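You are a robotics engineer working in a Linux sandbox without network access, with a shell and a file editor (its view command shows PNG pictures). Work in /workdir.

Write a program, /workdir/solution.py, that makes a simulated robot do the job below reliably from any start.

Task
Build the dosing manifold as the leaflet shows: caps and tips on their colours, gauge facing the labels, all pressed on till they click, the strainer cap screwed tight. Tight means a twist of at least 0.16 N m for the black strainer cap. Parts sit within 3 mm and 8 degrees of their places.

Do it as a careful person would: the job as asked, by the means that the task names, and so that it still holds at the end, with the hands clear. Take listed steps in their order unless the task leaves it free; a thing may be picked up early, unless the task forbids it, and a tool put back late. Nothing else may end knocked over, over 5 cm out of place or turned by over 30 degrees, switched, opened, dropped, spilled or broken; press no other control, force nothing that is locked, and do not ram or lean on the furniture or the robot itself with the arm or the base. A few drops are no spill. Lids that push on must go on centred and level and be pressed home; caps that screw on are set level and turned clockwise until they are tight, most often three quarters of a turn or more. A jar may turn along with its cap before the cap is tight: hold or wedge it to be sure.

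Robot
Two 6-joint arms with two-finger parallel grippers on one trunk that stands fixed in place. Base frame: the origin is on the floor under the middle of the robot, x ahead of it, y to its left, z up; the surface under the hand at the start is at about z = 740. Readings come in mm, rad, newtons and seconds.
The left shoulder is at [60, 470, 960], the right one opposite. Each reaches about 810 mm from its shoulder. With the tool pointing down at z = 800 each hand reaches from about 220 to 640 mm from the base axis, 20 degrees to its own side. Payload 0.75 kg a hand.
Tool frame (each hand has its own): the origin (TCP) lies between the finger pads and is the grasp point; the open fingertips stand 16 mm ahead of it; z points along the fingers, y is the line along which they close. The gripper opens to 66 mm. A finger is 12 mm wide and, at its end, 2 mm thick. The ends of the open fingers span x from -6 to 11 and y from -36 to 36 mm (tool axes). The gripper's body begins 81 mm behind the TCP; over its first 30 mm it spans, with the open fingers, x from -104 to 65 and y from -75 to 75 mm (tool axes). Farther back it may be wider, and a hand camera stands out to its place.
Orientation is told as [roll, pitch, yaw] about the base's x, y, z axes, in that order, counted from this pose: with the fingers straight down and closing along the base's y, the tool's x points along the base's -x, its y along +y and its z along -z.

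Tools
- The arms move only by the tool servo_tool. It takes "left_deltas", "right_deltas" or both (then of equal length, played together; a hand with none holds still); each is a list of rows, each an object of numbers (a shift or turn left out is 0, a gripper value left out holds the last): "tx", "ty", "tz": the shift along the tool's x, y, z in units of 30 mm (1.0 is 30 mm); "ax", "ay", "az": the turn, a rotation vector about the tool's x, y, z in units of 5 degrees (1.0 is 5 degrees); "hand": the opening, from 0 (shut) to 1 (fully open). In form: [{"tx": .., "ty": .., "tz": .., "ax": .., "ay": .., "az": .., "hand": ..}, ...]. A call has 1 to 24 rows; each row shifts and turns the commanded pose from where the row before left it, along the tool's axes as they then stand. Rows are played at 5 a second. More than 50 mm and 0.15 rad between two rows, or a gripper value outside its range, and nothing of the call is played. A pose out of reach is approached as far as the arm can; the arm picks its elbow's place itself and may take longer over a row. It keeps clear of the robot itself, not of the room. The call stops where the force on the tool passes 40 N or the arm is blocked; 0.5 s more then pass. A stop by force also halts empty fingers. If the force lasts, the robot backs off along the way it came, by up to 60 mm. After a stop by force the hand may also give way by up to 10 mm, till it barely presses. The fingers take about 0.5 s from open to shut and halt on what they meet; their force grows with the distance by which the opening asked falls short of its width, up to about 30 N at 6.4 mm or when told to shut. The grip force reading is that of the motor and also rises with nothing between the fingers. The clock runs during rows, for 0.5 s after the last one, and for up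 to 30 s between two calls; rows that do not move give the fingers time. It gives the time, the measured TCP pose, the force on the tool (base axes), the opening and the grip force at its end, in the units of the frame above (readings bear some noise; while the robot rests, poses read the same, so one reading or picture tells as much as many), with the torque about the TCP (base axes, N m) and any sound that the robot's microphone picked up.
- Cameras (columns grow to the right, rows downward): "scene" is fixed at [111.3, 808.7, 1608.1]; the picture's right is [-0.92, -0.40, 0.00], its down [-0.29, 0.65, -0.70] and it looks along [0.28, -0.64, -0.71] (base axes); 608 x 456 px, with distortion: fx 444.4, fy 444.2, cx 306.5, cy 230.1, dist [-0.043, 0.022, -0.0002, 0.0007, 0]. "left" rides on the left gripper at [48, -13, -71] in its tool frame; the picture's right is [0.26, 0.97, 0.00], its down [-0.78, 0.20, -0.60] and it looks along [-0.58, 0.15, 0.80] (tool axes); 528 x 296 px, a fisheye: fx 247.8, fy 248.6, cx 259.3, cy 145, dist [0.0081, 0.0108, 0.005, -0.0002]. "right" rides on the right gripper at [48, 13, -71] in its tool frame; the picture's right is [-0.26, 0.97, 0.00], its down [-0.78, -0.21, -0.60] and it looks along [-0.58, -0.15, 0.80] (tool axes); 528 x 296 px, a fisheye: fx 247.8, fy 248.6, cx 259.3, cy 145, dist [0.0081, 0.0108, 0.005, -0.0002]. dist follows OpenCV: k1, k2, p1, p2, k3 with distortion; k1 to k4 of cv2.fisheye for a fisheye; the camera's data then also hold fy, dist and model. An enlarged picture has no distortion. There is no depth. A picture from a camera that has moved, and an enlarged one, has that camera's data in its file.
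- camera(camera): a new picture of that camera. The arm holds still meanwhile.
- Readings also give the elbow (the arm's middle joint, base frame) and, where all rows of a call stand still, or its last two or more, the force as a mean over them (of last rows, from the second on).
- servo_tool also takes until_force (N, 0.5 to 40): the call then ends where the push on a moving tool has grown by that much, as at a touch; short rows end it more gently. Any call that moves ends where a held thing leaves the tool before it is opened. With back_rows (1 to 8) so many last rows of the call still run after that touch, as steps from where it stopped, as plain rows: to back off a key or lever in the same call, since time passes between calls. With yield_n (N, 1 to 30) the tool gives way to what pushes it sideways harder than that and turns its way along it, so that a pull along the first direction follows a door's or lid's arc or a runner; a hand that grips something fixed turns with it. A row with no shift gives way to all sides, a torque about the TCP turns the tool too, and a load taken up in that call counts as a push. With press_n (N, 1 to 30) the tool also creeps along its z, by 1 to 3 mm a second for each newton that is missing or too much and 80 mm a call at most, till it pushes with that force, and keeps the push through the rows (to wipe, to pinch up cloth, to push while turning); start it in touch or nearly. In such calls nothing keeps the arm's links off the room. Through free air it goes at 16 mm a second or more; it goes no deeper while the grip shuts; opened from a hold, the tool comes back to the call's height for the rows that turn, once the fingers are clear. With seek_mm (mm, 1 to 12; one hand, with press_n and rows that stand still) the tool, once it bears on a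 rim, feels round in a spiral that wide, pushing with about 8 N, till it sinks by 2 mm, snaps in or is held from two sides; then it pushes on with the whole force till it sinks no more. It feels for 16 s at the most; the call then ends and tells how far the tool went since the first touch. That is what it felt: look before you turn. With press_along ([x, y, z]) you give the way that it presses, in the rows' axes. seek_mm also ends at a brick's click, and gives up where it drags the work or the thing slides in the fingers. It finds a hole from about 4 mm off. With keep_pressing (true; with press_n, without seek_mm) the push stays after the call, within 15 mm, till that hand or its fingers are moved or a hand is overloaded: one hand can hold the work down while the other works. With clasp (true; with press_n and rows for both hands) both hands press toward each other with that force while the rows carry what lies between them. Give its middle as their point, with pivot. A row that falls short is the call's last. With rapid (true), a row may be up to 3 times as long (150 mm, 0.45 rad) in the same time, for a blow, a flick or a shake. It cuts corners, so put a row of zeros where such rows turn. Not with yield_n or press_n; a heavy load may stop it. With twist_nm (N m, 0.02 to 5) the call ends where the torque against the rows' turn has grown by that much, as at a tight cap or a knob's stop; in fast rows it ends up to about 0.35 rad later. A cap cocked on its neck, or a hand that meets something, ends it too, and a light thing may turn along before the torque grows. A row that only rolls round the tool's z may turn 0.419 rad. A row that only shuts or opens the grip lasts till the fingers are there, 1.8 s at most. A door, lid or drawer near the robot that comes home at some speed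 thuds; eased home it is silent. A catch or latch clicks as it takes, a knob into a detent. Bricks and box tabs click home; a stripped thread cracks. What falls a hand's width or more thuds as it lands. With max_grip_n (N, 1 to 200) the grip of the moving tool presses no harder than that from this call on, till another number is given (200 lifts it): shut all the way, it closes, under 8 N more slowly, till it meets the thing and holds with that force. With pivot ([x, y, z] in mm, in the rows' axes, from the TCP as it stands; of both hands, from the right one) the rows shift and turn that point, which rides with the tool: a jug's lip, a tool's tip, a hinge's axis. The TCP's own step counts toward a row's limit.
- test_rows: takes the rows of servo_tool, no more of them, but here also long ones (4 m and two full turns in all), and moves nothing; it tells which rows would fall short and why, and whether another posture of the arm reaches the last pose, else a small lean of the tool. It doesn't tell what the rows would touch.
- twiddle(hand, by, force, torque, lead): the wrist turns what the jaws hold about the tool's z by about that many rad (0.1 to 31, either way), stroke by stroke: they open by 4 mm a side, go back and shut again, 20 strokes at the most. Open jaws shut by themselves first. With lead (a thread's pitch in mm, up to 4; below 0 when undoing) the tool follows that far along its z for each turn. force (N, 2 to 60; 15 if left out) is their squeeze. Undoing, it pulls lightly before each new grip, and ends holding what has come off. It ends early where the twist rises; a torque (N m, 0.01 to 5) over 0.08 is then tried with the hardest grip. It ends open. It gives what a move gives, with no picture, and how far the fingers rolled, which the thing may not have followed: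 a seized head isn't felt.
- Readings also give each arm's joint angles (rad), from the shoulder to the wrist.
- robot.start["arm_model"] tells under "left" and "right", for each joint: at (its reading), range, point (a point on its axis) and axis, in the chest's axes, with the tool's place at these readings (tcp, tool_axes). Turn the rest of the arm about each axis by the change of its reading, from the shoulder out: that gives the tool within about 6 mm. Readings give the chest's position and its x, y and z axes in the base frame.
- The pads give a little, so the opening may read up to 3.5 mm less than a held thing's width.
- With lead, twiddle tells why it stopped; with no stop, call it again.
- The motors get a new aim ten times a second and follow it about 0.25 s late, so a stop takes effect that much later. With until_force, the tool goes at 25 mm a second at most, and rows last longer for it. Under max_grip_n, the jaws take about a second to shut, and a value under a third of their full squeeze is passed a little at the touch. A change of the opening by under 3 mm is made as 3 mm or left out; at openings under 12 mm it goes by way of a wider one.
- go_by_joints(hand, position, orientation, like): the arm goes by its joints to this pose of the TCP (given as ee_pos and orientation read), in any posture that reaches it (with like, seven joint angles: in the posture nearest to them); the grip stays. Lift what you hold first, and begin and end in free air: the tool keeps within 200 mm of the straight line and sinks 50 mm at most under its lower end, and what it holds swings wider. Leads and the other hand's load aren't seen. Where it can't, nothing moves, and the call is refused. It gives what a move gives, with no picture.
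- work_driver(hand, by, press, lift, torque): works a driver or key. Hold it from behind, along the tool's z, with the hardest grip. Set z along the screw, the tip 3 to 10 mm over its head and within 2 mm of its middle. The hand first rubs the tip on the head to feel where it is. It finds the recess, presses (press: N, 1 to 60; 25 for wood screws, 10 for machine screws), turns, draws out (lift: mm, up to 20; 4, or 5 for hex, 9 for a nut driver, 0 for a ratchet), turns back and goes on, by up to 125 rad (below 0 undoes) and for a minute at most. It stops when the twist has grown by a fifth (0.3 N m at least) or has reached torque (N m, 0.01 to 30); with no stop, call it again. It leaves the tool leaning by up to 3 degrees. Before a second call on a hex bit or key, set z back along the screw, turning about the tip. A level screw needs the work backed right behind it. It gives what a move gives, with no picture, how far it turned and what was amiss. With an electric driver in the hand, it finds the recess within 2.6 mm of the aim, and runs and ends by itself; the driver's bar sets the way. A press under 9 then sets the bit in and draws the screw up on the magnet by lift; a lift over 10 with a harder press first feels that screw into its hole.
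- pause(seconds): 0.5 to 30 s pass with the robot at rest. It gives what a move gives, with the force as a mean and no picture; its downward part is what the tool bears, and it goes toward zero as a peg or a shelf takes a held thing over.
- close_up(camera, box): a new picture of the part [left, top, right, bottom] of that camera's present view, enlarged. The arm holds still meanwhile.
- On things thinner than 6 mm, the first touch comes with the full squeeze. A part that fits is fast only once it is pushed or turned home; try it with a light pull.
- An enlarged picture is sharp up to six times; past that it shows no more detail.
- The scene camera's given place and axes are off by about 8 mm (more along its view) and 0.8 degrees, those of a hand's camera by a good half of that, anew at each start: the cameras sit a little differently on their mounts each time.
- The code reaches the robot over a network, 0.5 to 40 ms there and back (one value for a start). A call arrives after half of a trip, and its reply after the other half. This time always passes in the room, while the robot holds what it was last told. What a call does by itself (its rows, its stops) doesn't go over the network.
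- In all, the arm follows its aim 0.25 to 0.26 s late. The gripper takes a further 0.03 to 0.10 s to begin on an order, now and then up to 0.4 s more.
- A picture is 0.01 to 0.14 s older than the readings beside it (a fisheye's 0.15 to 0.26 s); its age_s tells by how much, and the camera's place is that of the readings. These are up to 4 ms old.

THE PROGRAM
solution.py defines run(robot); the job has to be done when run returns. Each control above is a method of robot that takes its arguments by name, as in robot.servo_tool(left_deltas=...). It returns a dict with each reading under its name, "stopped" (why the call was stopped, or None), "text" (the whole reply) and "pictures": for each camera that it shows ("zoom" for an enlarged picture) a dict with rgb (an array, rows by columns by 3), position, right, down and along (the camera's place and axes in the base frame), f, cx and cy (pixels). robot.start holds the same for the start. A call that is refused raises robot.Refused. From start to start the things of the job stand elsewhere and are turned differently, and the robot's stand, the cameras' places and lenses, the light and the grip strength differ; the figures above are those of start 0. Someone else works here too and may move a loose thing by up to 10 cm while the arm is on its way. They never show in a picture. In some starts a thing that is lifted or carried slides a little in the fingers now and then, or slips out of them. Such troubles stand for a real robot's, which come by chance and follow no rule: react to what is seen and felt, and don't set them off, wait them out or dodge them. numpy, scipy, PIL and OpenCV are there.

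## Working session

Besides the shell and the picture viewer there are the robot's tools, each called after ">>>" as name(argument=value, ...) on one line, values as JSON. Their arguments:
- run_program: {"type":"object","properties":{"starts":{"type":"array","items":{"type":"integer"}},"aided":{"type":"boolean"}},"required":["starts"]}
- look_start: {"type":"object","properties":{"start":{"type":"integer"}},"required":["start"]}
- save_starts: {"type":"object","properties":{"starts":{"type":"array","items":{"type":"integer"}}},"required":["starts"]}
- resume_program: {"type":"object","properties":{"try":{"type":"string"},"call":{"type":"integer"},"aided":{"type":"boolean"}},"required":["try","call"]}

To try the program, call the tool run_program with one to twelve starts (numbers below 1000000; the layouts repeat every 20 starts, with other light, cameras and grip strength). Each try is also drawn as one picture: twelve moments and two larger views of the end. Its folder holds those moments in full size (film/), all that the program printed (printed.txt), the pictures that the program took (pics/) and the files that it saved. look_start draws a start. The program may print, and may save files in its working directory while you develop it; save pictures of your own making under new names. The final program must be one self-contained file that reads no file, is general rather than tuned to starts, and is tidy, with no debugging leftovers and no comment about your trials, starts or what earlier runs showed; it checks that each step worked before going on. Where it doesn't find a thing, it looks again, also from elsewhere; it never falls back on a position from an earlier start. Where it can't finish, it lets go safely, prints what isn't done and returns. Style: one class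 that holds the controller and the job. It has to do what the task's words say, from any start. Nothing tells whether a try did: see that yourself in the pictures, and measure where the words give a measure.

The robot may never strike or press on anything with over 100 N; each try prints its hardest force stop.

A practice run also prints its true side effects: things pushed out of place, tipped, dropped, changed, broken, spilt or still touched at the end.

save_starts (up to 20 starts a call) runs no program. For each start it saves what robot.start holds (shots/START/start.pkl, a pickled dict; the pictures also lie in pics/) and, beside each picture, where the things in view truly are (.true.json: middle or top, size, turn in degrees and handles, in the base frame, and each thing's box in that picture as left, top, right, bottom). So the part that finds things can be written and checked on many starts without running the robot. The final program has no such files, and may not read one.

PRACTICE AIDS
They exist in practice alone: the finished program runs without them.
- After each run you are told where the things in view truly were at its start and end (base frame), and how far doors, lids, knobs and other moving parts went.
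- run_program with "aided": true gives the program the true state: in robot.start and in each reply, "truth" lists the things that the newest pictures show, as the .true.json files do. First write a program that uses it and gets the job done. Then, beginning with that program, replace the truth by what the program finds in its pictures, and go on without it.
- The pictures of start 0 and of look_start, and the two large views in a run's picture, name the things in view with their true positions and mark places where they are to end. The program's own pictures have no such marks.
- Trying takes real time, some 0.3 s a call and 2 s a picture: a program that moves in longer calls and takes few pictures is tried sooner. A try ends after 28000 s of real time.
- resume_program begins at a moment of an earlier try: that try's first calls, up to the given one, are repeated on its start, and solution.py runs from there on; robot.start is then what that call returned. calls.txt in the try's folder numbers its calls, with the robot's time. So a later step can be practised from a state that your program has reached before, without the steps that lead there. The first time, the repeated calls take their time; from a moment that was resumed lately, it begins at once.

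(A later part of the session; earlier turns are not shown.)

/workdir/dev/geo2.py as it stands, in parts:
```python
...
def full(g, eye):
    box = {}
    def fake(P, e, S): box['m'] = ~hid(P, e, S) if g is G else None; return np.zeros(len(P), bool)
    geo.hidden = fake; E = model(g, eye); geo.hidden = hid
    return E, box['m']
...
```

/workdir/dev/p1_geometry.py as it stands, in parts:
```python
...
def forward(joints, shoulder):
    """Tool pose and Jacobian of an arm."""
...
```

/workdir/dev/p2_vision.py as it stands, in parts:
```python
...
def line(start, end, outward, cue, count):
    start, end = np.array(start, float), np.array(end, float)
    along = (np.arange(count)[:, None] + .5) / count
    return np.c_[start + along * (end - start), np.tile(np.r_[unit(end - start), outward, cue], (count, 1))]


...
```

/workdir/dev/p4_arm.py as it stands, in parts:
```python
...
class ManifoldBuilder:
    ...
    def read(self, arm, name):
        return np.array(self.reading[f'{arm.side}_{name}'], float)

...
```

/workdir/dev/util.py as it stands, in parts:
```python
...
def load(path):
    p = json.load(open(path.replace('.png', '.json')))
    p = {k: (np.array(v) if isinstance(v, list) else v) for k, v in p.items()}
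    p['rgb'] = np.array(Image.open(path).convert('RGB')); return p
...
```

```bash
cd /workdir; cat dev/p2_vision.py; cat dev/p3_models.py
```

```text
# ---------------------------------------------------------------- edge models and fitting
# An edge point is a row: place (3), tangent (3), outward direction (3), cue (3). The cue is
# the way in which log brightness and the two log colour ratios change outward; zero means any.

OPPONENT = np.array([[1, 1, 1] / np.sqrt(3), [1, -1, 0] / np.sqrt(2), [1, 1, -2] / np.sqrt(6)])
DARK, LIGHT, ANY = np.array([1., 0, 0]), np.array([-1., 0, 0]), np.zeros(3)


def opponent(rgb):
    return np.log(np.asarray(rgb, np.float32) + 15) @ OPPONENT.T.astype(np.float32)


TINT = {name: -unit(opponent(rgb) * [0, 1, 1]) for name, rgb in dict(
    red=(200, 40, 40), yellow=(225, 185, 35), blue=(35, 90, 200), green=(40, 150, 70),
    brass=(170, 120, 30), teal=(20, 110, 100)).items()}


def line(start, end, outward, cue, count):
    start, end = np.array(start, float), np.array(end, float)
    along = (np.arange(count)[:, None] + .5) / count
    return np.c_[start + along * (end - start), np.tile(np.r_[unit(end - start), outward, cue], (count, 1))]


def rim(eye, radius, height, near, far, count=40):
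    """A level circle; its halves toward and away from the eye have their own cue, or None."""
    angle = (np.arange(count) + .5) * 2 * np.pi / count
    outward = np.c_[np.cos(angle), np.sin(angle), 0 * angle]
    points = radius * outward + height * UP
    front = ((eye - points) * outward).sum(1) > 0
    cues = np.where(front[:, None], ANY if near is None else near, ANY if far is None else far)
    keep = np.where(front, near is not None, far is not None)
    return np.c_[points, -outward[:, 1], outward[:, 0], 0 * angle, outward, cues][keep]


def wall(eye, r0, z0, r1, z1, cue, count=10):
    """The two outlines of an upright cone or cylinder."""
    cosine = (r0 + (r1 - r0) / (z1 - z0) * (eye[2] - z0)) / max(norm(eye[:2]), 1e-6)
    rows = [np.zeros((0, 12))]
    for side in (-1, 1) if abs(cosine) < 1 else ():
        angle = np.arctan2(eye[1], eye[0]) + side * np.arccos(cosine)
        outward = np.array([np.cos(angle), np.sin(angle), 0])
        rows.append(line(r0 * outward + z0 * UP, r1 * outward + z1 * UP, outward, cue, count))
    return np.vstack(rows)


def hidden(points, eye, solids):
    """Which points upright cylinders (rows of x, y, radius, bottom, top) hide from the eye."""
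    x, y, radius, bottom, top = np.array(solids, float).reshape(-1, 5).T
    ray = (eye - points)[:, :, None]
    dx, dy = points[:, :1] - x, points[:, 1:2] - y
    a = ray[:, 0] ** 2 + ray[:, 1] ** 2 + 1e-9
    b = dx * ray[:, 0] + dy * ray[:, 1]
    root = np.sqrt(np.maximum(b * b - a * (dx * dx + dy * dy - (radius - .12) ** 2), 0))
    rise = np.where(abs(ray[:, 2]) < 1e-9, 1e-9, ray[:, 2])
    low, high = (bottom + .05 - points[:, 2:]) / rise, (top - .05 - points[:, 2:]) / rise
    enter = np.maximum(np.maximum((-b - root) / a, np.minimum(low, high)), 0)
    leave = np.minimum(np.minimum((-b + root) / a, np.maximum(low, high)), 1)
    return (leave > enter).any(1)


def placed(pose, edges):
    rotation = pose[:3, :3].T
    return np.c_[moved(pose, edges[:, :3]), edges[:, 3:6] @ rotation, edges[:, 6:9] @ rotation, edges[:, 9:]]


def camera_pose(picture):
    axes = np.c_[picture['right'], picture['down'], picture['along']]
    return frame(picture['position'], Rotation.from_matrix(axes).as_matrix())


def make_view(picture, pose):
    """A picture with the world pose of its camera and a mask for what blocks the view."""
    rgb = cv2.GaussianBlur(picture['rgb'].astype(np.float32), (0, 0), .7)
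    return Record(lens=picture, pose=pose, rgb=rgb, blocked=np.zeros(rgb.shape[:2], np.uint8))


def pixels(view, points):
    lens = view.lens
    x, y, z = np.moveaxis(moved(inverse(view.pose), points), -1, 0)
    radius = np.hypot(x, y) + 1e-12
    k = lens.get('dist')
    if lens.get('model') == 'fisheye':
        t = np.arctan2(radius, z)
        scale = t * (1 + k[0] * t ** 2 + k[1] * t ** 4 + k[2] * t ** 6 + k[3] * t ** 8) / radius
    else:
        scale = 1 / np.maximum(z, 1.)
        if k is not None:
            square = np.minimum((radius * scale) ** 2, 1.5)
            scale = scale * (1 + k[0] * square + k[1] * square ** 2)
    return np.stack([lens['f'] * x * scale + lens['cx'], lens.get('fy', lens['f']) * y * scale + lens['cy']], -1)


def blocked_by(view, *hulls):
    """The view with the convex hulls of some sets of points masked out."""
    mask = np.zeros_like(view.blocked)
    for points in hulls:
        corners = np.rint(np.clip(pixels(view, points), -9000, 9000)).astype(np.int32)
        cv2.fillConvexPoly(mask, cv2.convexHull(corners), 1)
    return Record(**{**vars(view), 'blocked': view.blocked | cv2.dilate(mask, np.ones((7, 7), np.uint8))})


def in_sight(view, spots):
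    height, width = view.blocked.shape
    u, v = np.moveaxis(np.rint(spots).astype(int), -1, 0)
    inside = (u > 3) & (u < width - 4) & (v > 3) & (v < height - 4)
    return inside & (view.blocked[np.clip(v, 0, height - 1), np.clip(u, 0, width - 1)] == 0)


def outline(view, pose, model):
    """The model's edge points that the view shows, with their pixels and outward normals there."""
    edges = model(moved(inverse(pose), view.pose[:3, 3]))
    world = placed(pose, edges)
    spots = pixels(view, world[:, :3])
    tangent = pixels(view, world[:, :3] + .1 * world[:, 3:6]) - spots
    outward = pixels(view, world[:, :3] + .1 * world[:, 6:9]) - spots
    normals = unit(np.c_[tangent[:, 1], -tangent[:, 0]])
    normals *= np.where((normals * outward).sum(1) < 0, -1, 1)[:, None]
    keep = in_sight(view, spots)
    return edges[keep], spots[keep], normals[keep]


def sample(image, spots):
    rows = spots.astype(np.float32).reshape(len(spots), -1, 2)
    values = cv2.remap(image, rows, None, cv2.INTER_LINEAR, borderMode=cv2.BORDER_REPLICATE)
    return values.reshape(spots.shape[:-1] + image.shape[2:])


def edge_strength(change, cues):
    return np.where(cues.any(-1), np.maximum((change * cues).sum(-1), 0), .7 * norm(change))


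def match(view, spots, normals, cues, reach):
    """For each edge point, how far along its normal the picture's edge lies, and how clear that is."""
    offsets = np.arange(-int(2.5 * reach + 4), int(2.5 * reach + 4) + .1, .5)
    across = np.array([-1.2, 0, 1.2])[:, None] * np.c_[-normals[:, 1], normals[:, 0]][:, None, None]
    rgb = sample(view.rgb, (spots[:, None] + offsets[:, None] * normals[:, None])[:, :, None] + across).mean(2)
    logs, offsets, rows = opponent(rgb), offsets[2:-2], np.arange(len(spots))
    strength = edge_strength((logs[:, 4:] - logs[:, :-4]) / 2, cues[:, None])
    peaks = (strength >= np.roll(strength, 1, 1)) & (strength > np.roll(strength, -1, 1))
    merit = peaks * (strength / (strength + .06)) ** 2 * np.exp(-.5 * (offsets / (1.3 * reach)) ** 2)
    best = merit[:, 3:-3].argmax(1) + 3
    clarity = peaks[rows, best] * np.clip((strength[rows, best] - .012) / .04, 0, 1)
    # The logarithm draws an edge toward its dark side, so its place is taken from the plain values.
    change = rgb[:, 4:] - rgb[:, :-4]
    slope = (change * change[rows, best][:, None]).sum(-1)
    best = best - 2 + slope[rows[:, None], best[:, None] + np.arange(-2, 3)].argmax(1)
    before, top, after = (slope[rows, best + k] for k in (-1, 0, 1))
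    between = np.clip(.5 * (before - after) / np.minimum(before - 2 * top + after, -1e-9), -1, 1)
    return offsets[best] + .5 * between, clarity


def fit(views, pose, model, spread, reach, pivot=np.zeros(3)):
    """Moves a model onto the edges in the views.

    spread gives how well the pose is known (shift in mm, then turn in rad, about the pivot, all
    in the model's axes), reach how far off its edges may be (mm). Returns the pose, the share of
    the edge points that were found, and their number.
    """
    prior, total = np.diag(1 / np.array(spread, float) ** 2), np.zeros(6)
    for part in (1, .6, .35, .2, .1, 0):
        matches = []
        for view in views:
            edges, spots, normals = outline(view, pose, model)
            if len(edges):
                scale = view.lens['f'] / np.median(norm(moved(pose, edges[:, :3]) - view.pose[:3, 3]))
                width = max(1.2, .12 * scale, part * reach * scale)
                offsets, clarity = match(view, spots, normals, edges[:, 9:], width)
                matches.append((view, edges[:, :3], spots + offsets[:, None] * normals, normals, clarity,
                                max(.35, .07 * scale, width / 3), max(1., .3 * scale)))
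        if sum(len(entry[1]) for entry in matches) < 8:
            return pose, 0., 0
        for _ in range(3):
            stiffness, pull, found = prior.copy(), -prior @ total, []
            for view, points, targets, normals, clarity, noise, tolerance in matches:
                world = moved(pose, points)
                spots = pixels(view, world)
                misses = ((targets - spots) * normals).sum(1)
                slopes = ((pixels(view, world + .01 * pose[:3, :3].T[:, None]) - spots) * normals).sum(-1).T / .01
                slopes = np.c_[slopes, np.cross(points - pivot, slopes)]
                weights = clarity / (1 + (misses / noise) ** 2) / (2 * noise) ** 2
                stiffness += slopes.T @ (slopes * weights[:, None])
                pull += slopes.T @ (weights * misses)
                found.append(clarity * (abs(misses) < tolerance))
            step = np.linalg.solve(stiffness, pull)
            total += step
            pose = pose @ frame(step[:3]) @ turned_about(pivot, step[3:])
    found = np.concatenate(found)
    return pose, found.mean(), len(found)


def score_shifts(view, pose, model, shifts, blur):
    """How well the model's edges agree with the view at each of many shifts of its pose."""
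    edges, _, normals = outline(Record(**{**vars(view), 'blocked': 0 * view.blocked}), pose, model)
    if len(edges) < 8:
        return np.zeros(len(shifts))
    every = max(1, len(edges) // 90)
    points, normals, cues = moved(pose, edges[::every, :3]), normals[::every], edges[::every, 9:]
    sigma = max(.8, blur * view.lens['f'] / np.median(norm(points - view.pose[:3, 3])))
    logs = cv2.GaussianBlur(opponent(view.rgb), (0, 0), sigma)
    spots = pixels(view, points[:, None] + shifts)
    step = 1.2 * sigma * normals[:, None]
    strength = edge_strength(sample(logs, spots + step) - sample(logs, spots - step), cues[:, None])
    seen = in_sight(view, spots)
    return (seen * strength / (strength + .2)).sum(0) / np.maximum(seen.sum(0), .6 * len(points))


def grid(reach, step, axes):
    """Shifts on a square grid along two axes."""
    ticks = np.arange(-np.ceil(reach / step), np.ceil(reach / step) + .1) * step
    return np.stack(np.meshgrid(ticks, ticks), -1).reshape(-1, 2) @ np.asarray(axes, float)


def search(view, poses, model, reach, step):
    """The best of some poses, each tried at all shifts across the line of sight."""
    best = (-1, poses[0])
    for pose in poses:
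        shifts = grid(reach, step, view.pose[:3, :2].T)
        scores = score_shifts(view, pose, model, shifts, .6 * step)
        if scores.max() > best[0]:
            best = (scores.max(), shifted(pose, shifts[scores.argmax()]))
    return best[1]


# ---------------------------------------------------------------- the kit and the hand
# A part's origin is the middle of its foot. The manifold's is the middle of its top face,
# with the labels toward -x and the water inlet toward +y.

BLOCK_HEIGHT = 40.
BLOCK_HALF_SIZE = np.array([46., 140.])
LINES = dict(red=56., yellow=0., blue=-56., green=-112.)
INLET = 112.
FRONT_ROW, BACK_ROW = -23., 23.
DIAL = frame([0, 0, 48], turn([0, -np.pi / 2, 0]))
PINCH = np.array([4.3, 0, 11.])


def shape_of(kind, colour=None):
    """Sizes of a part and the heights at which its foot goes onto the manifold.

    grip: where it is pinched. clear: the top of what stands at its place. mouth: where it
    begins to fit closely. seat: where it is home. holder: radius and height of its stand.
    """
    tint, teal, brass = TINT.get(colour, DARK), TINT['teal'], TINT['brass']
    shapes = dict(
        insert=dict(
            radius=10.5, height=33, grip=28, clear=20, mouth=20, seat=2, male=True, holder=(12.6, 9),
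            rims=[(8.1, .9, ANY, None), (8.15, 4.5, DARK, None), (8.15, 6.55, LIGHT, None),
                  (8.15, 11.6, DARK, None), (8.15, 13.7, LIGHT, None), (9.95, 33, LIGHT, ANY),
                  (2.97, 32.3, None, DARK)],
            walls=[(8.05, 1, 8.05, 17, ANY), (10.5, 18.2, 10.5, 32.3, ANY)],
            solids=[(7.9, 1, 18.2), (10.5, 18.2, 32.2)]),
        cap=dict(
            radius=17, height=41, grip=25, clear=35, mouth=20, seat=0, male=False, holder=None,
            rims=[(16.5, 0, tint, None), (16.5, 38.7, LIGHT, None), (14.7, 41, LIGHT, tint)],
            walls=[(16.87, 0, 16.87, 38.7, tint)], solids=[(16.3, 0, 38.7)]),
        tip=dict(
            radius=7.5, height=26, grip=11.5, clear=16, mouth=16, seat=4, male=False, holder=None,
            rims=[(7.47, 0, tint, None), (7.47, 16, LIGHT, tint), (5.42, 18, DARK, None), (2.97, 26, LIGHT, tint)],
            walls=[(7.47, 0, 7.47, 16, tint), (5.42, 18.01, 2.97, 26, ANY)],
            solids=[(7.47, 0, 16), (5.42, 16, 18), (3.8, 18, 22), (2.97, 22, 26)]),
        strainer=dict(
            radius=9.1, height=32, grip=26, clear=16, mouth=16, seat=0, male=True, holder=None,
            rims=[(9.1, .5, teal, None), (9.1, 3.9, -teal, None), (9.1, 14.2, teal, None),
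                  (9.1, 17.5, -teal, None), (9.1, 27.85, teal, None), (9.1, 31.2, -teal, None),
                  (8, 32, LIGHT, ANY)],
            walls=[(9.05, 4, 9.05, 28, ANY)], solids=[(9.05, 0, 31.2)]),
        lid=dict(
            radius=18, height=38, grip=26, clear=32, mouth=16, seat=0, male=False, holder=None,
            rims=[(17.42, 0, DARK, None), (17.42, 35.8, LIGHT, None), (15.55, 38, LIGHT, ANY)],
            walls=[(17.6, 0, 17.6, 35.8, DARK)], solids=[(17.2, 0, 35.8)]),
        gauge=dict(
            radius=20, height=68, grip=48, clear=16, mouth=16, seat=4, male=False, holder=(13.5, 14),
            rims=[(8.5, 0, brass, None)], walls=[(8.5, 0, 8.5, 25, brass)], solids=[(8.5, 0, 28)]))
    return Record(kind=kind, round=kind != 'gauge', **shapes[kind])


def kit():
    """The parts in the leaflet's order, each with its place on the manifold."""
    rows = [(f'insert for the {line} socket', shape_of('insert'), BACK_ROW, y) for line, y in LINES.items()]
    rows += [(f'{line} cap', shape_of('cap', line), BACK_ROW, y) for line, y in LINES.items()]
    rows += [(f'{line} tip', shape_of('tip', line), FRONT_ROW, y) for line, y in LINES.items()]
    rows += [('strainer', shape_of('strainer'), FRONT_ROW, INLET), ('strainer cap', shape_of('lid'), FRONT_ROW, INLET),
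             ('gauge', shape_of('gauge'), BACK_ROW, INLET)]
    return [Record(name=name, shape=shape, station=np.array([x, y, 0.]), pose=None, state='loose')
            for name, shape, x, y in rows]


def turned_edges(eye, rims, walls):
    return np.vstack([rim(eye, *entry) for entry in rims] + [wall(eye, *entry) for entry in walls])


def part_model(shape, sunk_in=None):
    """Edges of a part, less those hidden by a ring (radius, height) that it stands in."""
    solids = [(0, 0, *solid) for solid in shape.solids]

    def edges(eye):
        rows = turned_edges(eye, shape.rims, shape.walls)
        rows = rows[~hidden(rows[:, :3], eye, solids + ([(0, 0, sunk_in[0], -5, sunk_in[1])] if sunk_in else []))]
        if shape.round:
            return rows
        eye = moved(inverse(DIAL), eye)
        dial = LIGHT if eye[2] > 15 else None
        case = turned_edges(eye, [(17.68, 9.55, dial, dial, 56), (20, 8.7, None, DARK), (20, -8.9, DARK, None)],
                            [(20, -8, 20, 8, DARK)])
        rows = np.vstack([placed(inverse(DIAL), rows), case])
        return placed(DIAL, rows[~hidden(rows[:, :3], eye, [(0, 0, 19.9, -8.9, 8.5)])])
    return edges


def part_hulls(shape, pose):
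    """Point sets whose convex hulls cover a part."""
    angle = np.linspace(0, 2 * np.pi, 20)
    circle = np.c_[np.cos(angle), np.sin(angle), 0 * angle]
    drums = [(pose, *solid) for solid in shape.solids] + ([] if shape.round else [(pose @ DIAL, 20, -9, 9)])
    return [moved(at, np.vstack([(radius + .7) * circle + z * UP for z in (bottom - .7, top + 2)]))
            for at, radius, bottom, top in drums]


def fittings():
    """The sockets, pins and the port on the manifold: x, y, rims, walls, solids."""
    def pin(tint, radius):
        return ([(radius, 0, tint, None), (radius, 3.7, LIGHT, tint), (3.04, 4.1, DARK, None, 16),
                 (1.97, 16.1, LIGHT, ANY, 16)], [(3.04, 5, 3.04, 13, ANY, 5)], [(radius - .1, 0, 3.6), (2.95, 0, 14)])
    brass = TINT['brass']
    rows = [(BACK_ROW, INLET, *pin(brass, 9.18)),
            (FRONT_ROW, INLET, [(12.95, .75, brass, None), (12.3, 16.1, LIGHT, ANY), (9.6, 15.4, None, DARK),
                                (10.27, 16.1, DARK, None)], [(12.95, 1, 12.95, 15, brass)], [(12.9, 0, 15.2)])]
    for colour, y in LINES.items():
        tint = TINT[colour]
        rows += [(FRONT_ROW, y, *pin(tint, 9.3)),
                 (BACK_ROW, y, [(19.5, .17, tint, tint, 56), (12.37, .17, -tint, None), (12.37, 19.3, LIGHT, None),
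                                (8.55, 19.5, DARK, DARK)], [(12.37, 1, 12.37, 18, DARK - tint)], [(12.3, 0, 19.2)])]
    return rows


def manifold_model(mounted=()):
    """Edges of the manifold's fittings, less those hidden by the parts on it."""
    rows = fittings()
    solids = [(x, y, *solid) for x, y, _, _, drums in rows for solid in drums]
    for part in mounted:
        x, y, seat = *part.station[:2], part.shape.seat
        solids += [(x, y, radius + .6, seat + bottom - 1, seat + top + 2) for radius, bottom, top in part.shape.solids]
        solids += [] if part.shape.round else [(x, y, 20, seat + 28, seat + 68)]

    def edges(eye):
        points = np.vstack([placed(frame([x, y, 0]), turned_edges(eye - [x, y, 0], rims, walls))
                            for x, y, rims, walls, _ in rows])
        return points[~hidden(points[:, :3], eye, solids)]
    return edges


def finger_model(opening):
    rows = []
    for side in (-1, 1):
        y = side * opening / 2
        rows += [line([0, y, 16], [-16.47, y + side * 4.52, -30], [-1, -3 * side, 0], DARK, 24),
                 line([9.8, y, 16], [0, y, 16], [0, -3 * side, 1], DARK, 8),
                 line([9.64, y + side * 2, 16], [19.12, y + side * 21.7, -30], [1, 0, 0], DARK, 24)[:16]]
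    return lambda eye: np.vstack(rows)


def finger_hulls(tool, opening):
    corners = np.array([[0, 0, 16], [9.8, 0, 16], [9.7, 2, 16], [-22, 6, -45], [19, 6, -45], [22, 28, -45],
                        [-22, 28, -45]]) + [0, opening / 2, 0]
    return [moved(tool, corners * [1, side, 1]) for side in (-1, 1)]


def hand_spheres(opening, camera):
    """Spheres (x, y, z, radius in the tool frame) that outline the hand."""
    rows = []
    for back in np.linspace(0, 1.8, 14):
        for x in np.linspace(-16.5 * back, 9.8 + 9.3 * back, 4):
            rows += [(x, side * (opening / 2 + y), 16 - 46 * back, 0) for side in (-1, 1)
                     for y in (4.5 * back, 2 + 19.7 * back)]
    rows += [(x, y, -91, 10) for x in np.linspace(-94, 25, 5) for y in np.linspace(-65, 65, 5)]
    return np.array(rows + [(*(camera + [7, 0, -9]), 17)])
```

```bash
cd /workdir; cat dev/p4_arm.py
```

```text
# ---------------------------------------------------------------- the job

FAST, SLOW, CREEP = 38., 6., 2.5                                  # mm in a row
STIFFNESS = np.array([55., 220., 220., 11., 70., 12.])            # N m / rad of each joint
FRICTION = np.array([2.5, 15., 6., 2., 1.5, 4.]) / 1000           # rad by which a joint trails
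FELT = np.array([False, True, True, False, False, False])         # joints whose torque reads well
REACH, FULL_REACH = 592., 598.                                    # mm from shoulder to wrist
WIDE_BOX = [110, 0, 406, 296]
OPEN = 66.


class ManifoldBuilder:
    """Holds the arms' controller, what has been seen of the kit, and the steps of the job."""

    def __init__(self, robot):
        self.robot = robot
        self.reading = robot.start
        self.arms = [self.new_arm('left', 1), self.new_arm('right', -1)]
        self.parts = kit()
        self.manifold = None
        self.holders = []

    def new_arm(self, side, sign):
        arm = Record(side=side, sign=sign, lens=self.reading['pictures'][side], part=None, hold=None,
                     shoulder=np.array(self.reading['chest position']) + [60, sign * 470, 0],
                     sag=np.zeros(6), pulls=np.array([-FRICTION, FRICTION]), camera_error=np.eye(4),
                     offsets=np.zeros(6), shift=np.zeros(3), doubt=np.diag([.03 ** 2] * 6 + [15. ** 2] * 3))
        arm.command = self.read_pose(arm)
        arm.camera = inverse(arm.command) @ camera_pose(arm.lens)
        return arm

    # ------------------------------------------------------------ where an arm is, and moving it

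    def read(self, arm, name):
        return np.array(self.reading[f'{arm.side}_{name}'], float)

    def read_pose(self, arm):
        rotation = Rotation.from_euler('xyz', self.read(arm, 'orientation')).as_matrix()
        return frame(self.read(arm, 'ee_pos'), rotation @ FINGERS_DOWN)

    def joints(self, arm):
        return backward(self.read_pose(arm), arm.shoulder)

    def tool(self, arm):
        """Where the tool truly is, by the readings and the errors seen so far."""
        return forward(self.joints(arm) + arm.offsets, arm.shoulder + arm.shift)[0]

    def solve(self, arm, tool):
        """The joint readings at which the tool truly has this pose."""
        return backward(tool, arm.shoulder + arm.shift) - arm.offsets

    def calibrate(self, arm, seen):
        """Kalman update of the joints' offsets and the arm's shift from a tool pose that was seen."""
        arm.doubt += np.diag([.003 ** 2] * 6 + [1.] * 3)
        for _ in range(3):
            tool, jacobian = forward(self.joints(arm) + arm.offsets, arm.shoulder + arm.shift)
            slopes = np.c_[jacobian, np.eye(6, 3)]
            noise = np.diag([.05 ** 2] * 3 + [.0005 ** 2] * 3)
            gain = arm.doubt @ slopes.T @ np.linalg.inv(slopes @ arm.doubt @ slopes.T + noise)
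            step = gain @ np.r_[seen[:3, 3] - tool[:3, 3], turn_vector(seen[:3, :3] @ tool[:3, :3].T)]
            arm.offsets, arm.shift = arm.offsets + step[:6], arm.shift + step[6:]
        arm.doubt -= gain @ slopes @ arm.doubt

    def play(self, arm, commands, step, opening=None, **options):
        """Leads the commanded pose through some poses and lets the arm settle. Returns what was heard."""
        rows = []
        for goal in commands:
            rotation, way = arm.command[:3, :3], goal[:3, 3] - arm.command[:3, 3]
            spin = turn_vector(rotation.T @ goal[:3, :3])
            count = int(max(norm(way) / step, norm(spin) / min(.12, step / 100))) + 1
            for _ in range(count):
                values = np.r_[rotation.T @ way / 30, np.degrees(spin) / 5] / count
                rows.append(dict(zip(('tx', 'ty', 'tz', 'ax', 'ay', 'az'), values.tolist())))
                rotation = rotation @ turn(spin / count)
            arm.command = goal
        rows += [{} for _ in range(3)]
        if opening is not None:
            rows[0]['hand'] = float(min(opening / OPEN, 1))
        heard = ''
        for first in range(0, len(rows), 24):
            self.reading = self.robot.servo_tool(**{f'{arm.side}_deltas': rows[first:first + 24]}, **options)
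            heard += self.reading['text']
            if self.reading['stopped']:
                arm.command = self.read_pose(arm)
                break
        return heard

    def move(self, arm, *poses, step=FAST, push=None, opening=None, **options):
        """Moves the tool through true poses, leading each joint by its sag and friction.

        With push (N, downward) the tool is taken to be in touch, and nothing is learnt from the move.
        """
        start = joints = self.joints(arm)
        pull = backward(arm.command, arm.shoulder) - joints - arm.sag
        commands = []
        for pose in poses:
            goal = self.solve(arm, pose)
            way = goal - joints
            sure = np.minimum(abs(way) / .001, 1)
            pull = sure * np.where(way > 0, *arm.pulls[::-1]) + (1 - sure) * np.clip(pull, *arm.pulls)
            load = -(push or 0) * forward(goal, arm.shoulder)[1][2] / 1000 / STIFFNESS
            commands.append(forward(goal + arm.sag + pull + load, arm.shoulder)[0])
            joints = goal
        heard = self.play(arm, commands, step, opening, **options)
        if push is None:
            self.learn_lag(arm, np.sign(way) * (abs(way) > .004) * (abs(self.joints(arm) - start) > .003))
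        return heard

    def learn_lag(self, arm, ways):
        """Updates the joints' sag and friction after a free move that ended with the joints going these ways."""
        joints = self.joints(arm)
        lag = backward(arm.command, arm.shoulder) - joints
        wrench = np.r_[self.read(arm, 'contact_force') / 1000, self.read(arm, 'ft_torque')]
        felt = -forward(joints, arm.shoulder)[1].T @ wrench / STIFFNESS
        ways = ways * (not self.reading['stopped'])
        for row, way in enumerate((-1, 1)):
            fresh = way * np.clip(way * felt, .3 * FRICTION, 2 * FRICTION)
            arm.pulls[row] += .5 * (FELT & (ways == way)) * (fresh - arm.pulls[row])
        trailing = lag - np.where(ways > 0, *arm.pulls[::-1])
        resting = np.clip(arm.sag, lag - 1.3 * arm.pulls[1], lag - 1.3 * arm.pulls[0])
        arm.sag = np.where(FELT, lag - felt, np.where(ways != 0, .3 * arm.sag + .7 * trailing, resting))

    def grip(self, arm, opening):
        self.play(arm, [], FAST, opening)
        self.reading = self.robot.pause(seconds=.5)

    # ------------------------------------------------------------ looking

    def look(self, arm, centre=None, radius=None):
        """A view from a hand's camera, enlarged round a point if one is given, with the fingers masked."""
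        tool, box = self.tool(arm), WIDE_BOX
        if centre is not None:
            camera = Record(lens=arm.lens, pose=tool @ arm.camera_error @ arm.camera)
            half = int(np.clip(arm.lens['f'] * radius / norm(centre - camera.pose[:3, 3]), 40, 148))
            u, v = np.clip(pixels(camera, centre), half, np.array(arm.lens['rgb'].shape[1::-1]) - half).astype(int)
            box = [int(edge) for edge in (u - half, v - half, u + half, v + half)]
        picture = self.robot.close_up(camera=arm.side, box=box)['pictures']['zoom']
        view = make_view(picture, tool @ arm.camera_error @ inverse(self.read_pose(arm)) @ camera_pose(picture))
        return blocked_by(view, *finger_hulls(tool, self.read(arm, 'width')))

    def find_camera_error(self, arm):
        """Finds how the camera sits on the hand from the fingers in its picture."""
        view, tool = self.look(arm), self.tool(arm)
        view.blocked[:] = 0
        model = finger_model(self.read(arm, 'width'))
        pose = search(view, [shifted(tool, depth * view.pose[:3, 2]) for depth in range(-12, 13, 3)], model, 13, .6)
        pose, quality, _ = fit([view], pose, model, [5, 5, 5, .006, .006, .006], 1.2)
        if quality > .7:
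            arm.camera_error = inverse(pose) @ tool @ arm.camera_error
        return quality > .7

    def register(self, arm, views, focus=np.zeros(3), rough=False):
        """Ties the arm, and its views, to the manifold as these views show it."""
        model = manifold_model([part for part in self.parts if part.state in ('set', 'home')])
        seen = views
        if arm.part:
            seen = [blocked_by(view, *part_hulls(arm.part.shape, self.tool(arm) @ arm.hold)) for view in views]
        pose, sight = self.manifold, unit(self.manifold[:3, 3] - views[0].pose[:3, 3])
        if rough:
            poses = [shifted(pose, depth * sight) @ frame(rotation=turn(spin * UP))
                     for depth in (-20, 0, 20) for spin in (-.1, -.05, 0, .05, .1)]
            pose = search(seen[0], poses, model, 50, 2.5)
            pose = fit(seen, pose, model, [15, 15, 15, .06, .06, .06], 5)[0]
        best = fit(seen, pose, model, [4, 4, 4, .012, .012, .012], 1.5, focus)
        if best[1] < .6:
            pose = search(seen[0], [shifted(pose, depth * sight) for depth in (-5, 0, 5)], model, 10, 1.2)
            best = max(best, fit(seen, pose, model, [4, 4, 4, .015, .015, .015], 1.5, focus), key=lambda f: f[1])
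        pose, quality, count = best
        if quality < .45 or count < 40:
            return False
        correction = self.manifold @ inverse(pose)
        self.calibrate(arm, correction @ self.tool(arm))
        for view in views:
            view.pose = correction @ view.pose
        return True

    def see_standing(self, views, part, reach=8.):
        """Refines where a loose part stands. Returns whether it is there."""
        shape, model = part.shape, part_model(part.shape, part.shape.holder)
        middle = shape.grip * UP
        upright = frame(moved(part.pose, middle) - middle, turn(np.arctan2(*part.pose[1::-1, 0]) * UP))
        sight = unit(upright[:3, 3] - views[0].pose[:3, 3])
        pose = search(views[0], [shifted(upright, depth * sight) for depth in (-reach / 2, 0, reach / 2)], model, reach, .8)
        pose, quality, count = fit(views, pose, model, [5, 5, 5, .01, .01, 1e-4 if shape.round else .1], 1.2, middle)
        if quality < .5 or count < 30:
            return False
        part.pose = pose
        return True

    def see_held(self, arm, views, sunk_in=None):
        """Refines how the part sits between the fingers. Returns whether it was made out."""
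        shape, tool = arm.part.shape, self.tool(arm)
        model, middle = part_model(shape, sunk_in), shape.grip * UP
        spread = [3, 3, 3, .06, .06, 1e-4 if shape.round else .06]
        best = fit(views, tool @ arm.hold, model, spread, 1., middle)
        if best[1] < .65:
            pivot = moved(tool, PINCH)
            for swing in np.radians([0, -10, 10, -20, 20]):
                pose = turned_about(pivot, swing * tool[:3, 1]) @ tool @ arm.hold
                pose = search(views[0], [shifted(pose, depth * views[0].pose[:3, 2]) for depth in (-4, 0, 4)], model, 8, .8)
                best = max(best, fit(views, pose, model, spread, 1., middle), key=lambda f: f[1])
        if best[1] < .4:
            return False
        arm.hold = inverse(tool) @ best[0]
        return True

    # ------------------------------------------------------------ planning

    def station(self, part, height=0.):
        return self.manifold @ frame(part.station + height * UP)

    def obstacles(self, part):
        """All that stands about but the part and its own fitting, as rows of x, y, radius and top."""
        rows = [(*moved(self.manifold, [x, y, 0])[:2], radius, self.manifold[2, 3] + top)
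                for x, y, _, _, solids in fittings() for radius, _, top in solids
                if part is None or norm(part.station[:2] - [x, y]) > 1]
        for other in self.parts:
            beneath = part is not None and other.state == 'home' and norm(other.station - part.station) < 1
            if other is not part and other.pose is not None and not beneath:
                rows.append((*other.pose[:2, 3], other.shape.radius, other.pose[2, 3] + other.shape.height))
        return np.array(rows)

    def clearance(self, arm, tool, opening, obstacles):
        spheres = hand_spheres(opening, arm.camera[:3, 3])
        points, radii = moved(tool, spheres[:, :3]), spheres[:, 3]
        local = moved(inverse(self.manifold), points)
        beside = np.c_[norm(points[:, None, :2] - obstacles[:, :2]) - obstacles[:, 2],
                       (abs(local[:, :2]) - BLOCK_HALF_SIZE).max(1)]
        above = np.c_[points[:, 2:] - obstacles[:, 3], local[:, 2]]
        gaps = np.hypot(np.maximum(beside, 0), np.maximum(above, 0)) + np.minimum(np.maximum(beside, above), 0)
        return (gaps - radii[:, None]).min()

    def stretch(self, arm, tool):
        return norm(moved(tool, [0, 0, -WRIST]) - arm.shoulder - arm.shift)

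    def bearing(self, arm, point):
        return np.degrees(np.arctan2(*(point - arm.shoulder - arm.shift)[1::-1]))

    def holds(self, shape, leans):
        """Ways to hold a part, each as its pose in the tool frame, with a cost."""
        for lean in leans:
            for heading in [0] if shape.round else range(-60, 61, 6):
                axes = leaning(heading, lean)
                if not shape.round:
                    closing = unit(np.cross(axes[:, 2], [-1, 0, 0]))
                    axes = np.c_[np.cross(closing, axes[:, 2]), closing, axes[:, 2]]
                yield .1 * lean + .03 * abs(heading), inverse(frame(shape.grip * UP - axes @ PINCH, axes))

    def stance(self, arm, part, at, hold, headroom):
        """The best tool pose that has the part, so held, at a pose, and its cost (infinite if there is none)."""
        shape, obstacles, best = part.shape, self.obstacles(part), (np.inf, None)
        tool = at @ inverse(hold)
        outward = self.bearing(arm, at[:3, 3]) - np.degrees(np.arctan2(-tool[0, 1], tool[1, 1]))
        for aside in range(-60, 61, 6) if shape.round else [-outward]:
            pose = at @ frame(rotation=turn(np.radians(outward + aside) * UP)) @ inverse(hold)
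            joints = self.solve(arm, pose)
            stretch = max(self.stretch(arm, pose), self.stretch(arm, raised(pose, headroom)))
            if stretch > REACH or joints[4] * np.cos(joints[3]) < .25:
                continue
            gap = self.clearance(arm, pose, 2 * shape.radius + 10, obstacles)
            cost = .03 * abs(aside) + max(0, 10 - gap) + .1 * max(0, stretch - REACH + 20)
            if gap > 1 and cost < best[0]:
                best = (cost, pose)
        return best

    def route(self, arm, part, start, goal, headroom):
        """Cost and hold of the best way for an arm to take a part from one pose to another."""
        best = (np.inf, None)
        for cost, hold in self.holds(part.shape, range(15, 43, 3)):
            if cost < best[0]:
                cost += self.stance(arm, part, goal, hold, headroom)[0]
            if cost < best[0]:
                cost += self.stance(arm, part, start, hold, 20)[0]
            if cost < best[0]:
                best = (cost, hold)
        return best

    # ------------------------------------------------------------ getting about

    def lowest(self, arm, tool):
        """The height of the lowest point of the hand and of what it holds."""
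        spheres = hand_spheres(self.read(arm, 'width'), arm.camera[:3, 3])
        height = (moved(tool, spheres[:, :3])[:, 2] - spheres[:, 3]).min()
        return min(height, (tool @ arm.hold)[2, 3]) if arm.part else height

    def overhead(self, arm, tool):
        """A pose above this one, clear of everything that stands about and within reach."""
        pose = raised(tool, max(0, self.obstacles(arm.part)[:, 3].max() + 30 - self.lowest(arm, tool)))
        inward = unit((arm.shoulder - pose[:3, 3]) * [1, 1, 0])
        return shifted(pose, max(0, self.stretch(arm, pose) - FULL_REACH + 4) * inward)

    def travel(self, arm, goal, opening=None):
        """Takes the hand over everything to a pose, with the other arm out of the way."""
        for other in self.arms:
            if other is not arm:
                self.park(other)
        self.move(arm, self.overhead(arm, self.tool(arm)), self.overhead(arm, goal), opening=opening)
        if not self.reading['stopped']:
            self.move(arm, goal, step=15)

    def rest_pose(self, arm):
        return frame(arm.shoulder + [240, -arm.sign * 170, -10], leaning(-arm.sign * 35, 0))

    def park(self, arm):
        if norm(self.tool(arm)[:3, 3] - self.rest_pose(arm)[:3, 3]) > 60:
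            self.move(arm, self.overhead(arm, self.tool(arm)), self.rest_pose(arm))

    def wake(self, arm):
        """Brings an arm to its rest pose, high over whatever may stand beside the bench."""
        place, rest = self.tool(arm)[:3, 3], self.rest_pose(arm)
        height = max(place[2], 1170 if abs(place[1]) > 450 else 0) + 1
        self.move(arm, frame([*place[:2], height], FINGERS_DOWN),
                  frame([rest[0, 3], rest[1, 3] + arm.sign * 30, max(height, 1050)], FINGERS_DOWN), rest, opening=OPEN)

    def tie_to_manifold(self, arm):
        """First look of a hand at the manifold, which shows how far off its readings are."""
        for y, x, height in ((40, -70, 120), (70, -90, 160), (0, -100, 190)):
            place = self.manifold[:3, 3] + [x, arm.sign * y + 45 * (arm.sign > 0), height]
            self.travel(arm, frame(place, leaning(self.bearing(arm, place), 10)))
            if self.register(arm, [self.look(arm)], rough=True):
                return True
        return False
```

```bash
cd /workdir; cat dev/p5_exp.py dev/dbg.py dev/x1.py dev/x2.py dev/an7.py dev/mk.sh
```

```text
    def pick(self, arm, part, hold):
        shape = part.shape
        opening = 2 * shape.radius + 14
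        for back in (50, 18, 0, 0, 0):
            goal = self.stance(arm, part, part.pose, hold, 20)[1] if back == 50 else part.pose @ grasp
            grasp = inverse(part.pose) @ goal
            if back == 50: self.travel(arm, goal @ frame(-back * UP), opening)
            else: self.move(arm, goal @ frame(-back * UP), step=SLOW)
            ok = self.see_standing([self.look(arm, moved(part.pose, shape.height / 2 * UP), shape.height * .6 + 12 + back / 5)], part)
            miss = (inverse(self.tool(arm)) @ part.pose @ grasp)[:3, 3]; print('  pick', back, ok, part.pose[:3, 3], 'miss', miss)
            if back == 0 and abs(miss).max() < 1.2: break
        self.grip(arm, 0)
        arm.part, arm.hold = part, inverse(self.tool(arm)) @ part.pose; part.state = 'held'
        self.move(arm, raised(self.tool(arm), 25), step=SLOW)
        self.see_held(arm, [self.look(arm, moved(self.tool(arm) @ arm.hold, shape.height / 2 * UP), shape.height * .6 + 12)])

    def sight(self, arm):
        part, shape = arm.part, arm.part.shape
        pose = self.tool(arm) @ arm.hold
        low, high = self.station(part)[:3, 3], moved(pose, shape.height * UP)
        views = [self.look(arm, (low + high) / 2, norm(high - low) * .45 + 14), self.look(arm)]
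        depth = self.station(part, shape.mouth)[2, 3] - pose[2, 3]
        a = self.see_held(arm, views[:1], (12.5, depth + 1) if shape.male and depth > -1 else None)
        b = self.register(arm, views[::-1], part.station + 10 * UP)
        local = inverse(self.station(part)) @ self.tool(arm) @ arm.hold
        print('   SIGHT', a, b, 'foot', local[:3, 3], 'tilt', np.degrees(local[:2, 2]), 'grip at', moved(inverse(arm.hold), PINCH), 'lean %.1f' % angle_between(arm.hold[:3, 2], -UP))
        return local

    def aim(self, arm, heading, height):
        at = self.station(arm.part, height); tool = at @ inverse(arm.hold)
        if not arm.part.shape.round: return tool
        return at @ frame(rotation=turn((heading - np.arctan2(-tool[0, 1], tool[1, 1])) * UP)) @ inverse(arm.hold)

    def place(self, arm, hold):
        part, shape = arm.part, arm.part.shape
        tool = self.stance(arm, part, self.station(part, shape.seat), hold, shape.clear - shape.seat + 5)[1]; heading = np.arctan2(-tool[0, 1], tool[1, 1])
        self.travel(arm, self.aim(arm, heading, shape.clear + 6) @ frame(-18 * UP)); self.sight(arm)
        self.move(arm, self.aim(arm, heading, shape.clear + 10), self.aim(arm, heading, shape.clear + 4), step=SLOW); local = self.sight(arm)
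        for attempt in range(3):
            for k in range(4):
                self.move(arm, self.aim(arm, heading, max(shape.mouth + 1.5, local[2, 3] - 1.5 if shape.clear == shape.mouth else 0)), step=CREEP); local = self.sight(arm)
                if norm(local[:2, 3]) < .7: break
            print(' enter'); self.move(arm, self.aim(arm, heading, shape.mouth - 5), step=1.5, push=0); local = self.sight(arm)
            if local[2, 3] < shape.mouth - 2.5: break
            self.move(arm, self.aim(arm, heading, shape.mouth + 5), step=CREEP); local = self.sight(arm)
        else: return False
        if shape.kind == 'lid': return self.screw(arm, heading)
        self.move(arm, self.aim(arm, heading, shape.seat + 2), step=CREEP, push=0); local = self.sight(arm)
        for F in (4, 8, 12, 16, 20, 24, 28, 32):
            print(' press', F); heard = self.move(arm, self.aim(arm, heading, max(local[2, 3] - 2, shape.seat - 1)), step=CREEP, push=F); local = self.sight(arm)
            if 'click' in heard or self.reading['stopped']: break
        self.release(arm)

    def release(self, arm):
        part, shape = arm.part, arm.part.shape
        self.move(arm, self.tool(arm), step=SLOW, push=0); self.grip(arm, 2 * shape.radius + 10)
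        part.pose = self.tool(arm) @ arm.hold; part.state = 'home'; arm.part = None
        self.move(arm, raised(self.tool(arm), 12), step=SLOW)
        views = [self.look(arm), self.look(arm, moved(part.pose, shape.height / 2 * UP), shape.height * .6 + 16)]
        self.register(arm, views, part.station)
        pose, q, n = fit(views[1:], part.pose, part_model(shape, (12.5, shape.mouth - shape.seat + 1) if shape.male else None), [3, 3, 3, .05, .05, 1e-4 if shape.round else .1], 1.2, shape.grip * UP)
        local = inverse(self.station(part)) @ pose; print(' FINAL', part.name, '%.2f' % q, local[:3, 3], np.degrees(turn_vector(local[:3, :3])))

    def do(self, arm, part):
        cost, hold = self.route(arm, part, part.pose, self.station(part, part.shape.seat), part.shape.clear - part.shape.seat + 5)
        print('==', part.name, arm.side, 'cost %.1f' % cost, 'lean %.0f' % angle_between(hold[:3, 2], -UP))
        self.pick(arm, part, hold); self.place(arm, hold)

    def setup(self, sides):
        self.manifold = frame([490, -65, 790])
        spots = [(615, 205), (615, 140), (615, -270), (615, -335), (450, -275), (450, 145), (450, -350), (450, 220), (525, 220), (525, -350), (525, 150), (525, -280), (625, 60), (625, -65), (625, -185)]
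        for part, xy in zip(self.parts, spots): part.pose = frame([*xy, 750])
        for arm in self.arms: self.wake(arm)
        for arm in self.arms:
            if arm.side in sides: print(self.find_camera_error(arm), arm.camera_error[:3, 3], self.tie_to_manifold(arm), arm.offsets * 1e3, arm.shift)

np.set_printoptions(linewidth=220, suppress=True, precision=1, floatmode='fixed')
import pickle
DBG = Record(n=0, lags=[], quiet=False)
def draw(view, pose, model, im=None, k=1, col=(255, 0, 255)):
    im = cv2.resize(view.lens['rgb'], None, fx=k, fy=k, interpolation=cv2.INTER_CUBIC) if im is None else im
    for a in outline(view, pose, model)[1]: cv2.circle(im, tuple(np.rint(((a + .5) * k - .5) * 16).astype(int)), 18, col, -1, cv2.LINE_AA, 4)
    return im
if 'ManifoldBuilder' in globals():
    _fit = fit
    def fit(views, pose, model, *a, **k):
        r = _fit(views, pose, model, *a, **k)
        for v in views:
            if 'n' not in v.lens: DBG.n += 1; v.lens['n'] = DBG.n
            v.lens['im'] = draw(v, r[0], model, v.lens.get('im')); cv2.imwrite('d%03d.jpg' % v.lens['n'], v.lens['im'][..., ::-1], [1, 85])
        print('      fit', model.__qualname__.split('.')[0], [v.lens['n'] for v in views], 'q %.2f' % r[1], r[2], 'd', moved(r[0], a[2] if len(a) > 2 else np.zeros(3)) - moved(pose, a[2] if len(a) > 2 else np.zeros(3)))
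        return r
    _move = ManifoldBuilder.move
    def move(self, arm, *poses, **k):
        heard = _move(self, arm, *poses, **k)
        extra = [l for l in heard.split('\n') if l and not l.startswith(('left', 'right', 'chest', 't:'))]
        print('    move %.0f' % self.reading['t'], arm.side[0], 'err', self.tool(arm)[:3, 3] - poses[-1][:3, 3], 'F', self.read(arm, 'contact_force'), 'w', self.read(arm, 'width'), extra or '')
        if k.get('push') is None: DBG.lags.append((arm.side, self.joints(arm), arm.sag.copy(), arm.pulls.copy())); pickle.dump(DBG.lags, open('lags.pkl', 'wb'))
        return heard
    ManifoldBuilder.move = move
def run(robot):
    b = ManifoldBuilder(robot); b.setup(['right']); L, R = b.arms
    for k in (3, 2, 6, 11, 9): b.do(R, b.parts[k])
    b.park(R)
def run(robot):
    b = ManifoldBuilder(robot); b.setup([]); rng = np.random.default_rng(1); out = []
    for arm, poses in ((b.arms[1], (([600, -320, 880], 15), ([450, -300, 880], 15), ([510, -20, 880], 30))), (b.arms[0], (([510, -65, 880], 39), ([460, 150, 880], 15)))):
        for P, lean in poses:
            T = frame(P, leaning(b.bearing(arm, np.array(P)), lean)); b.move(arm, T); q0 = backward(T, arm.shoulder); dq = np.zeros(6)
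            for i in range(22):
                dq = .5 * dq + rng.normal(0, 1, 6) * [.008, .025, .015, .012, .012, .012]
                C = forward(q0 + dq, arm.shoulder)[0]
                robot.go_by_joints(hand=arm.side, position=C[:3, 3].tolist(), orientation=Rotation.from_matrix(C[:3, :3] @ FINGERS_DOWN).as_euler('xyz').tolist()); arm.command = C
                b.play(arm, [], FAST)
                out.append((arm.side, P, q0 + dq, b.joints(arm), b.read(arm, 'contact_force'), b.read(arm, 'ft_torque'), arm.shoulder))
        b.move(arm, b.rest_pose(arm))
    print(b.reading['text']); pickle.dump(out, open('out.pkl', 'wb'))
import pickle, glob
exec(open('p1_geometry.py').read())
import matplotlib; matplotlib.use('Agg'); import matplotlib.pyplot as plt
out=pickle.load(open(sorted(glob.glob('../runs/*'))[-1]+'/out.pkl','rb'))
fig,ax=plt.subplots(2,3,figsize=(16,10))
for g in range(5):
    O=out[22*g:22*g+22]; lag=np.array([o[2]-o[3] for o in O])*1e3; tau=np.array([-forward(o[3],o[6])[1].T@np.r_[o[4]/1000,o[5]] for o in O]); dq=np.diff([o[3] for o in O],axis=0)*1e3
    for j in range(6):
        a=ax.flat[j]; c='C%d'%g; a.plot(lag[1:,j],tau[1:,j],'.',c=c); m=dq[:,j]>3; a.plot(lag[1:,j][m],tau[1:,j][m],'^',c=c); m=dq[:,j]<-3; a.plot(lag[1:,j][m],tau[1:,j][m],'v',c=c); a.grid(True); a.set_title('joint %d'%(j+1))
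plt.tight_layout(); plt.savefig('/tmp/a.png',dpi=85)
#!/bin/sh
cd /workdir/dev; cat "$@" > ../solution.py
```

```bash
cd /workdir/dev; cat > plot.py <<'EOF'
import cv2, numpy as np
COL=[(200,60,30),(30,130,255),(40,160,40),(30,30,210),(180,80,150),(90,90,90),(200,200,0),(0,0,0)]
def panel(series,title,W=520,H=380):
    im=np.full((H,W,3),255,np.uint8)
    xs=np.concatenate([np.ravel(s[0]) for s in series]); ys=np.concatenate([np.ravel(s[1]) for s in series])
    x0,x1,y0,y1=xs.min(),xs.max(),ys.min(),ys.max(); dx=(x1-x0)*.05+1e-9; dy=(y1-y0)*.05+1e-9; x0-=dx;x1+=dx;y0-=dy;y1+=dy
    P=lambda x,y:(int(45+(x-x0)/(x1-x0)*(W-55)),int(H-22-(y-y0)/(y1-y0)*(H-42)))
    def ticks(a,b):
        s=10**np.floor(np.log10((b-a)/4)); s*= 5 if (b-a)/s>25 else 2 if (b-a)/s>10 else 1
        return np.arange(np.ceil(a/s)*s,b,s)
    for t in ticks(x0,x1): cv2.line(im,P(t,y0),P(t,y1),(225,225,225)); cv2.putText(im,'%g'%round(t,6),(P(t,y0)[0]-10,H-6),0,.38,(0,0,0),1,cv2.LINE_AA)
    for t in ticks(y0,y1): cv2.line(im,P(x0,t),P(x1,t),(225,225,225)); cv2.putText(im,'%g'%round(t,6),(2,P(x0,t)[1]+4),0,.38,(0,0,0),1,cv2.LINE_AA)
    for s in series:
        c=COL[s[2]%8] if len(s)>2 else COL[0]; m=s[3] if len(s)>3 else '.'
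        pts=[P(x,y) for x,y in zip(np.ravel(s[0]),np.ravel(s[1]))]
        if m=='-' and len(pts)>1: cv2.polylines(im,[np.array(pts,np.int32)],False,c,1,cv2.LINE_AA)
        for p in pts:
            if m in '.-': cv2.circle(im,p,2,c,-1,cv2.LINE_AA)
            else: cv2.drawMarker(im,p,c,cv2.MARKER_TRIANGLE_UP if m=='^' else cv2.MARKER_TRIANGLE_DOWN,8,1,cv2.LINE_AA)
    cv2.putText(im,title,(50,14),0,.5,(0,0,0),1,cv2.LINE_AA); return im
def save(panels,cols,path='/tmp/a.png'):
    while len(panels)%cols: panels.append(np.full_like(panels[0],255))
    cv2.imwrite(path,np.vstack([np.hstack(panels[i:i+cols]) for i in range(0,len(panels),cols)]))
EOF
cat > an7.py <<'EOF'
import pickle, glob
exec(open('p1_geometry.py').read()); from plot import *
np.set_printoptions(linewidth=200,suppress=True,precision=2)
out=pickle.load(open('../runs/016_start0/out.pkl','rb'))
S=[[] for j in range(6)]
for g in range(5):
    O=out[22*g:22*g+22]; lag=np.array([o[2]-o[3] for o in O])*1e3; tau=np.array([-forward(o[3],o[6])[1].T@np.r_[o[4]/1000,o[5]] for o in O]); dq=np.diff([o[3] for o in O],axis=0)*1e3
    print(O[0][0],O[0][1],O[0][2])
    for j in range(6):
        S[j].append((lag[1:,j],tau[1:,j],g,'.')); m=dq[:,j]>3; S[j].append((lag[1:,j][m],tau[1:,j][m],g,'^')); m=dq[:,j]<-3; S[j].append((lag[1:,j][m],tau[1:,j][m],g,'v'))
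save([panel(S[j],'joint %d: tau vs lag'%(j+1)) for j in range(6)],3)
EOF
python3 an7.py
```

```text
right [600, -320, 880] [ 0.27  0.65  1.27 -0.02  1.    0.01]
right [450, -300, 880] [ 0.41  0.23  1.94 -0.01  0.72 -0.01]
right [510, -20, 880] [ 0.79  0.72  1.11 -0.    0.77 -0.01]
left [510, -65, 880] [-0.87  0.95  0.79  0.01  0.7  -0.01]
left [460, 150, 880] [-0.69  0.42  1.52 -0.01  0.86  0.01]
```

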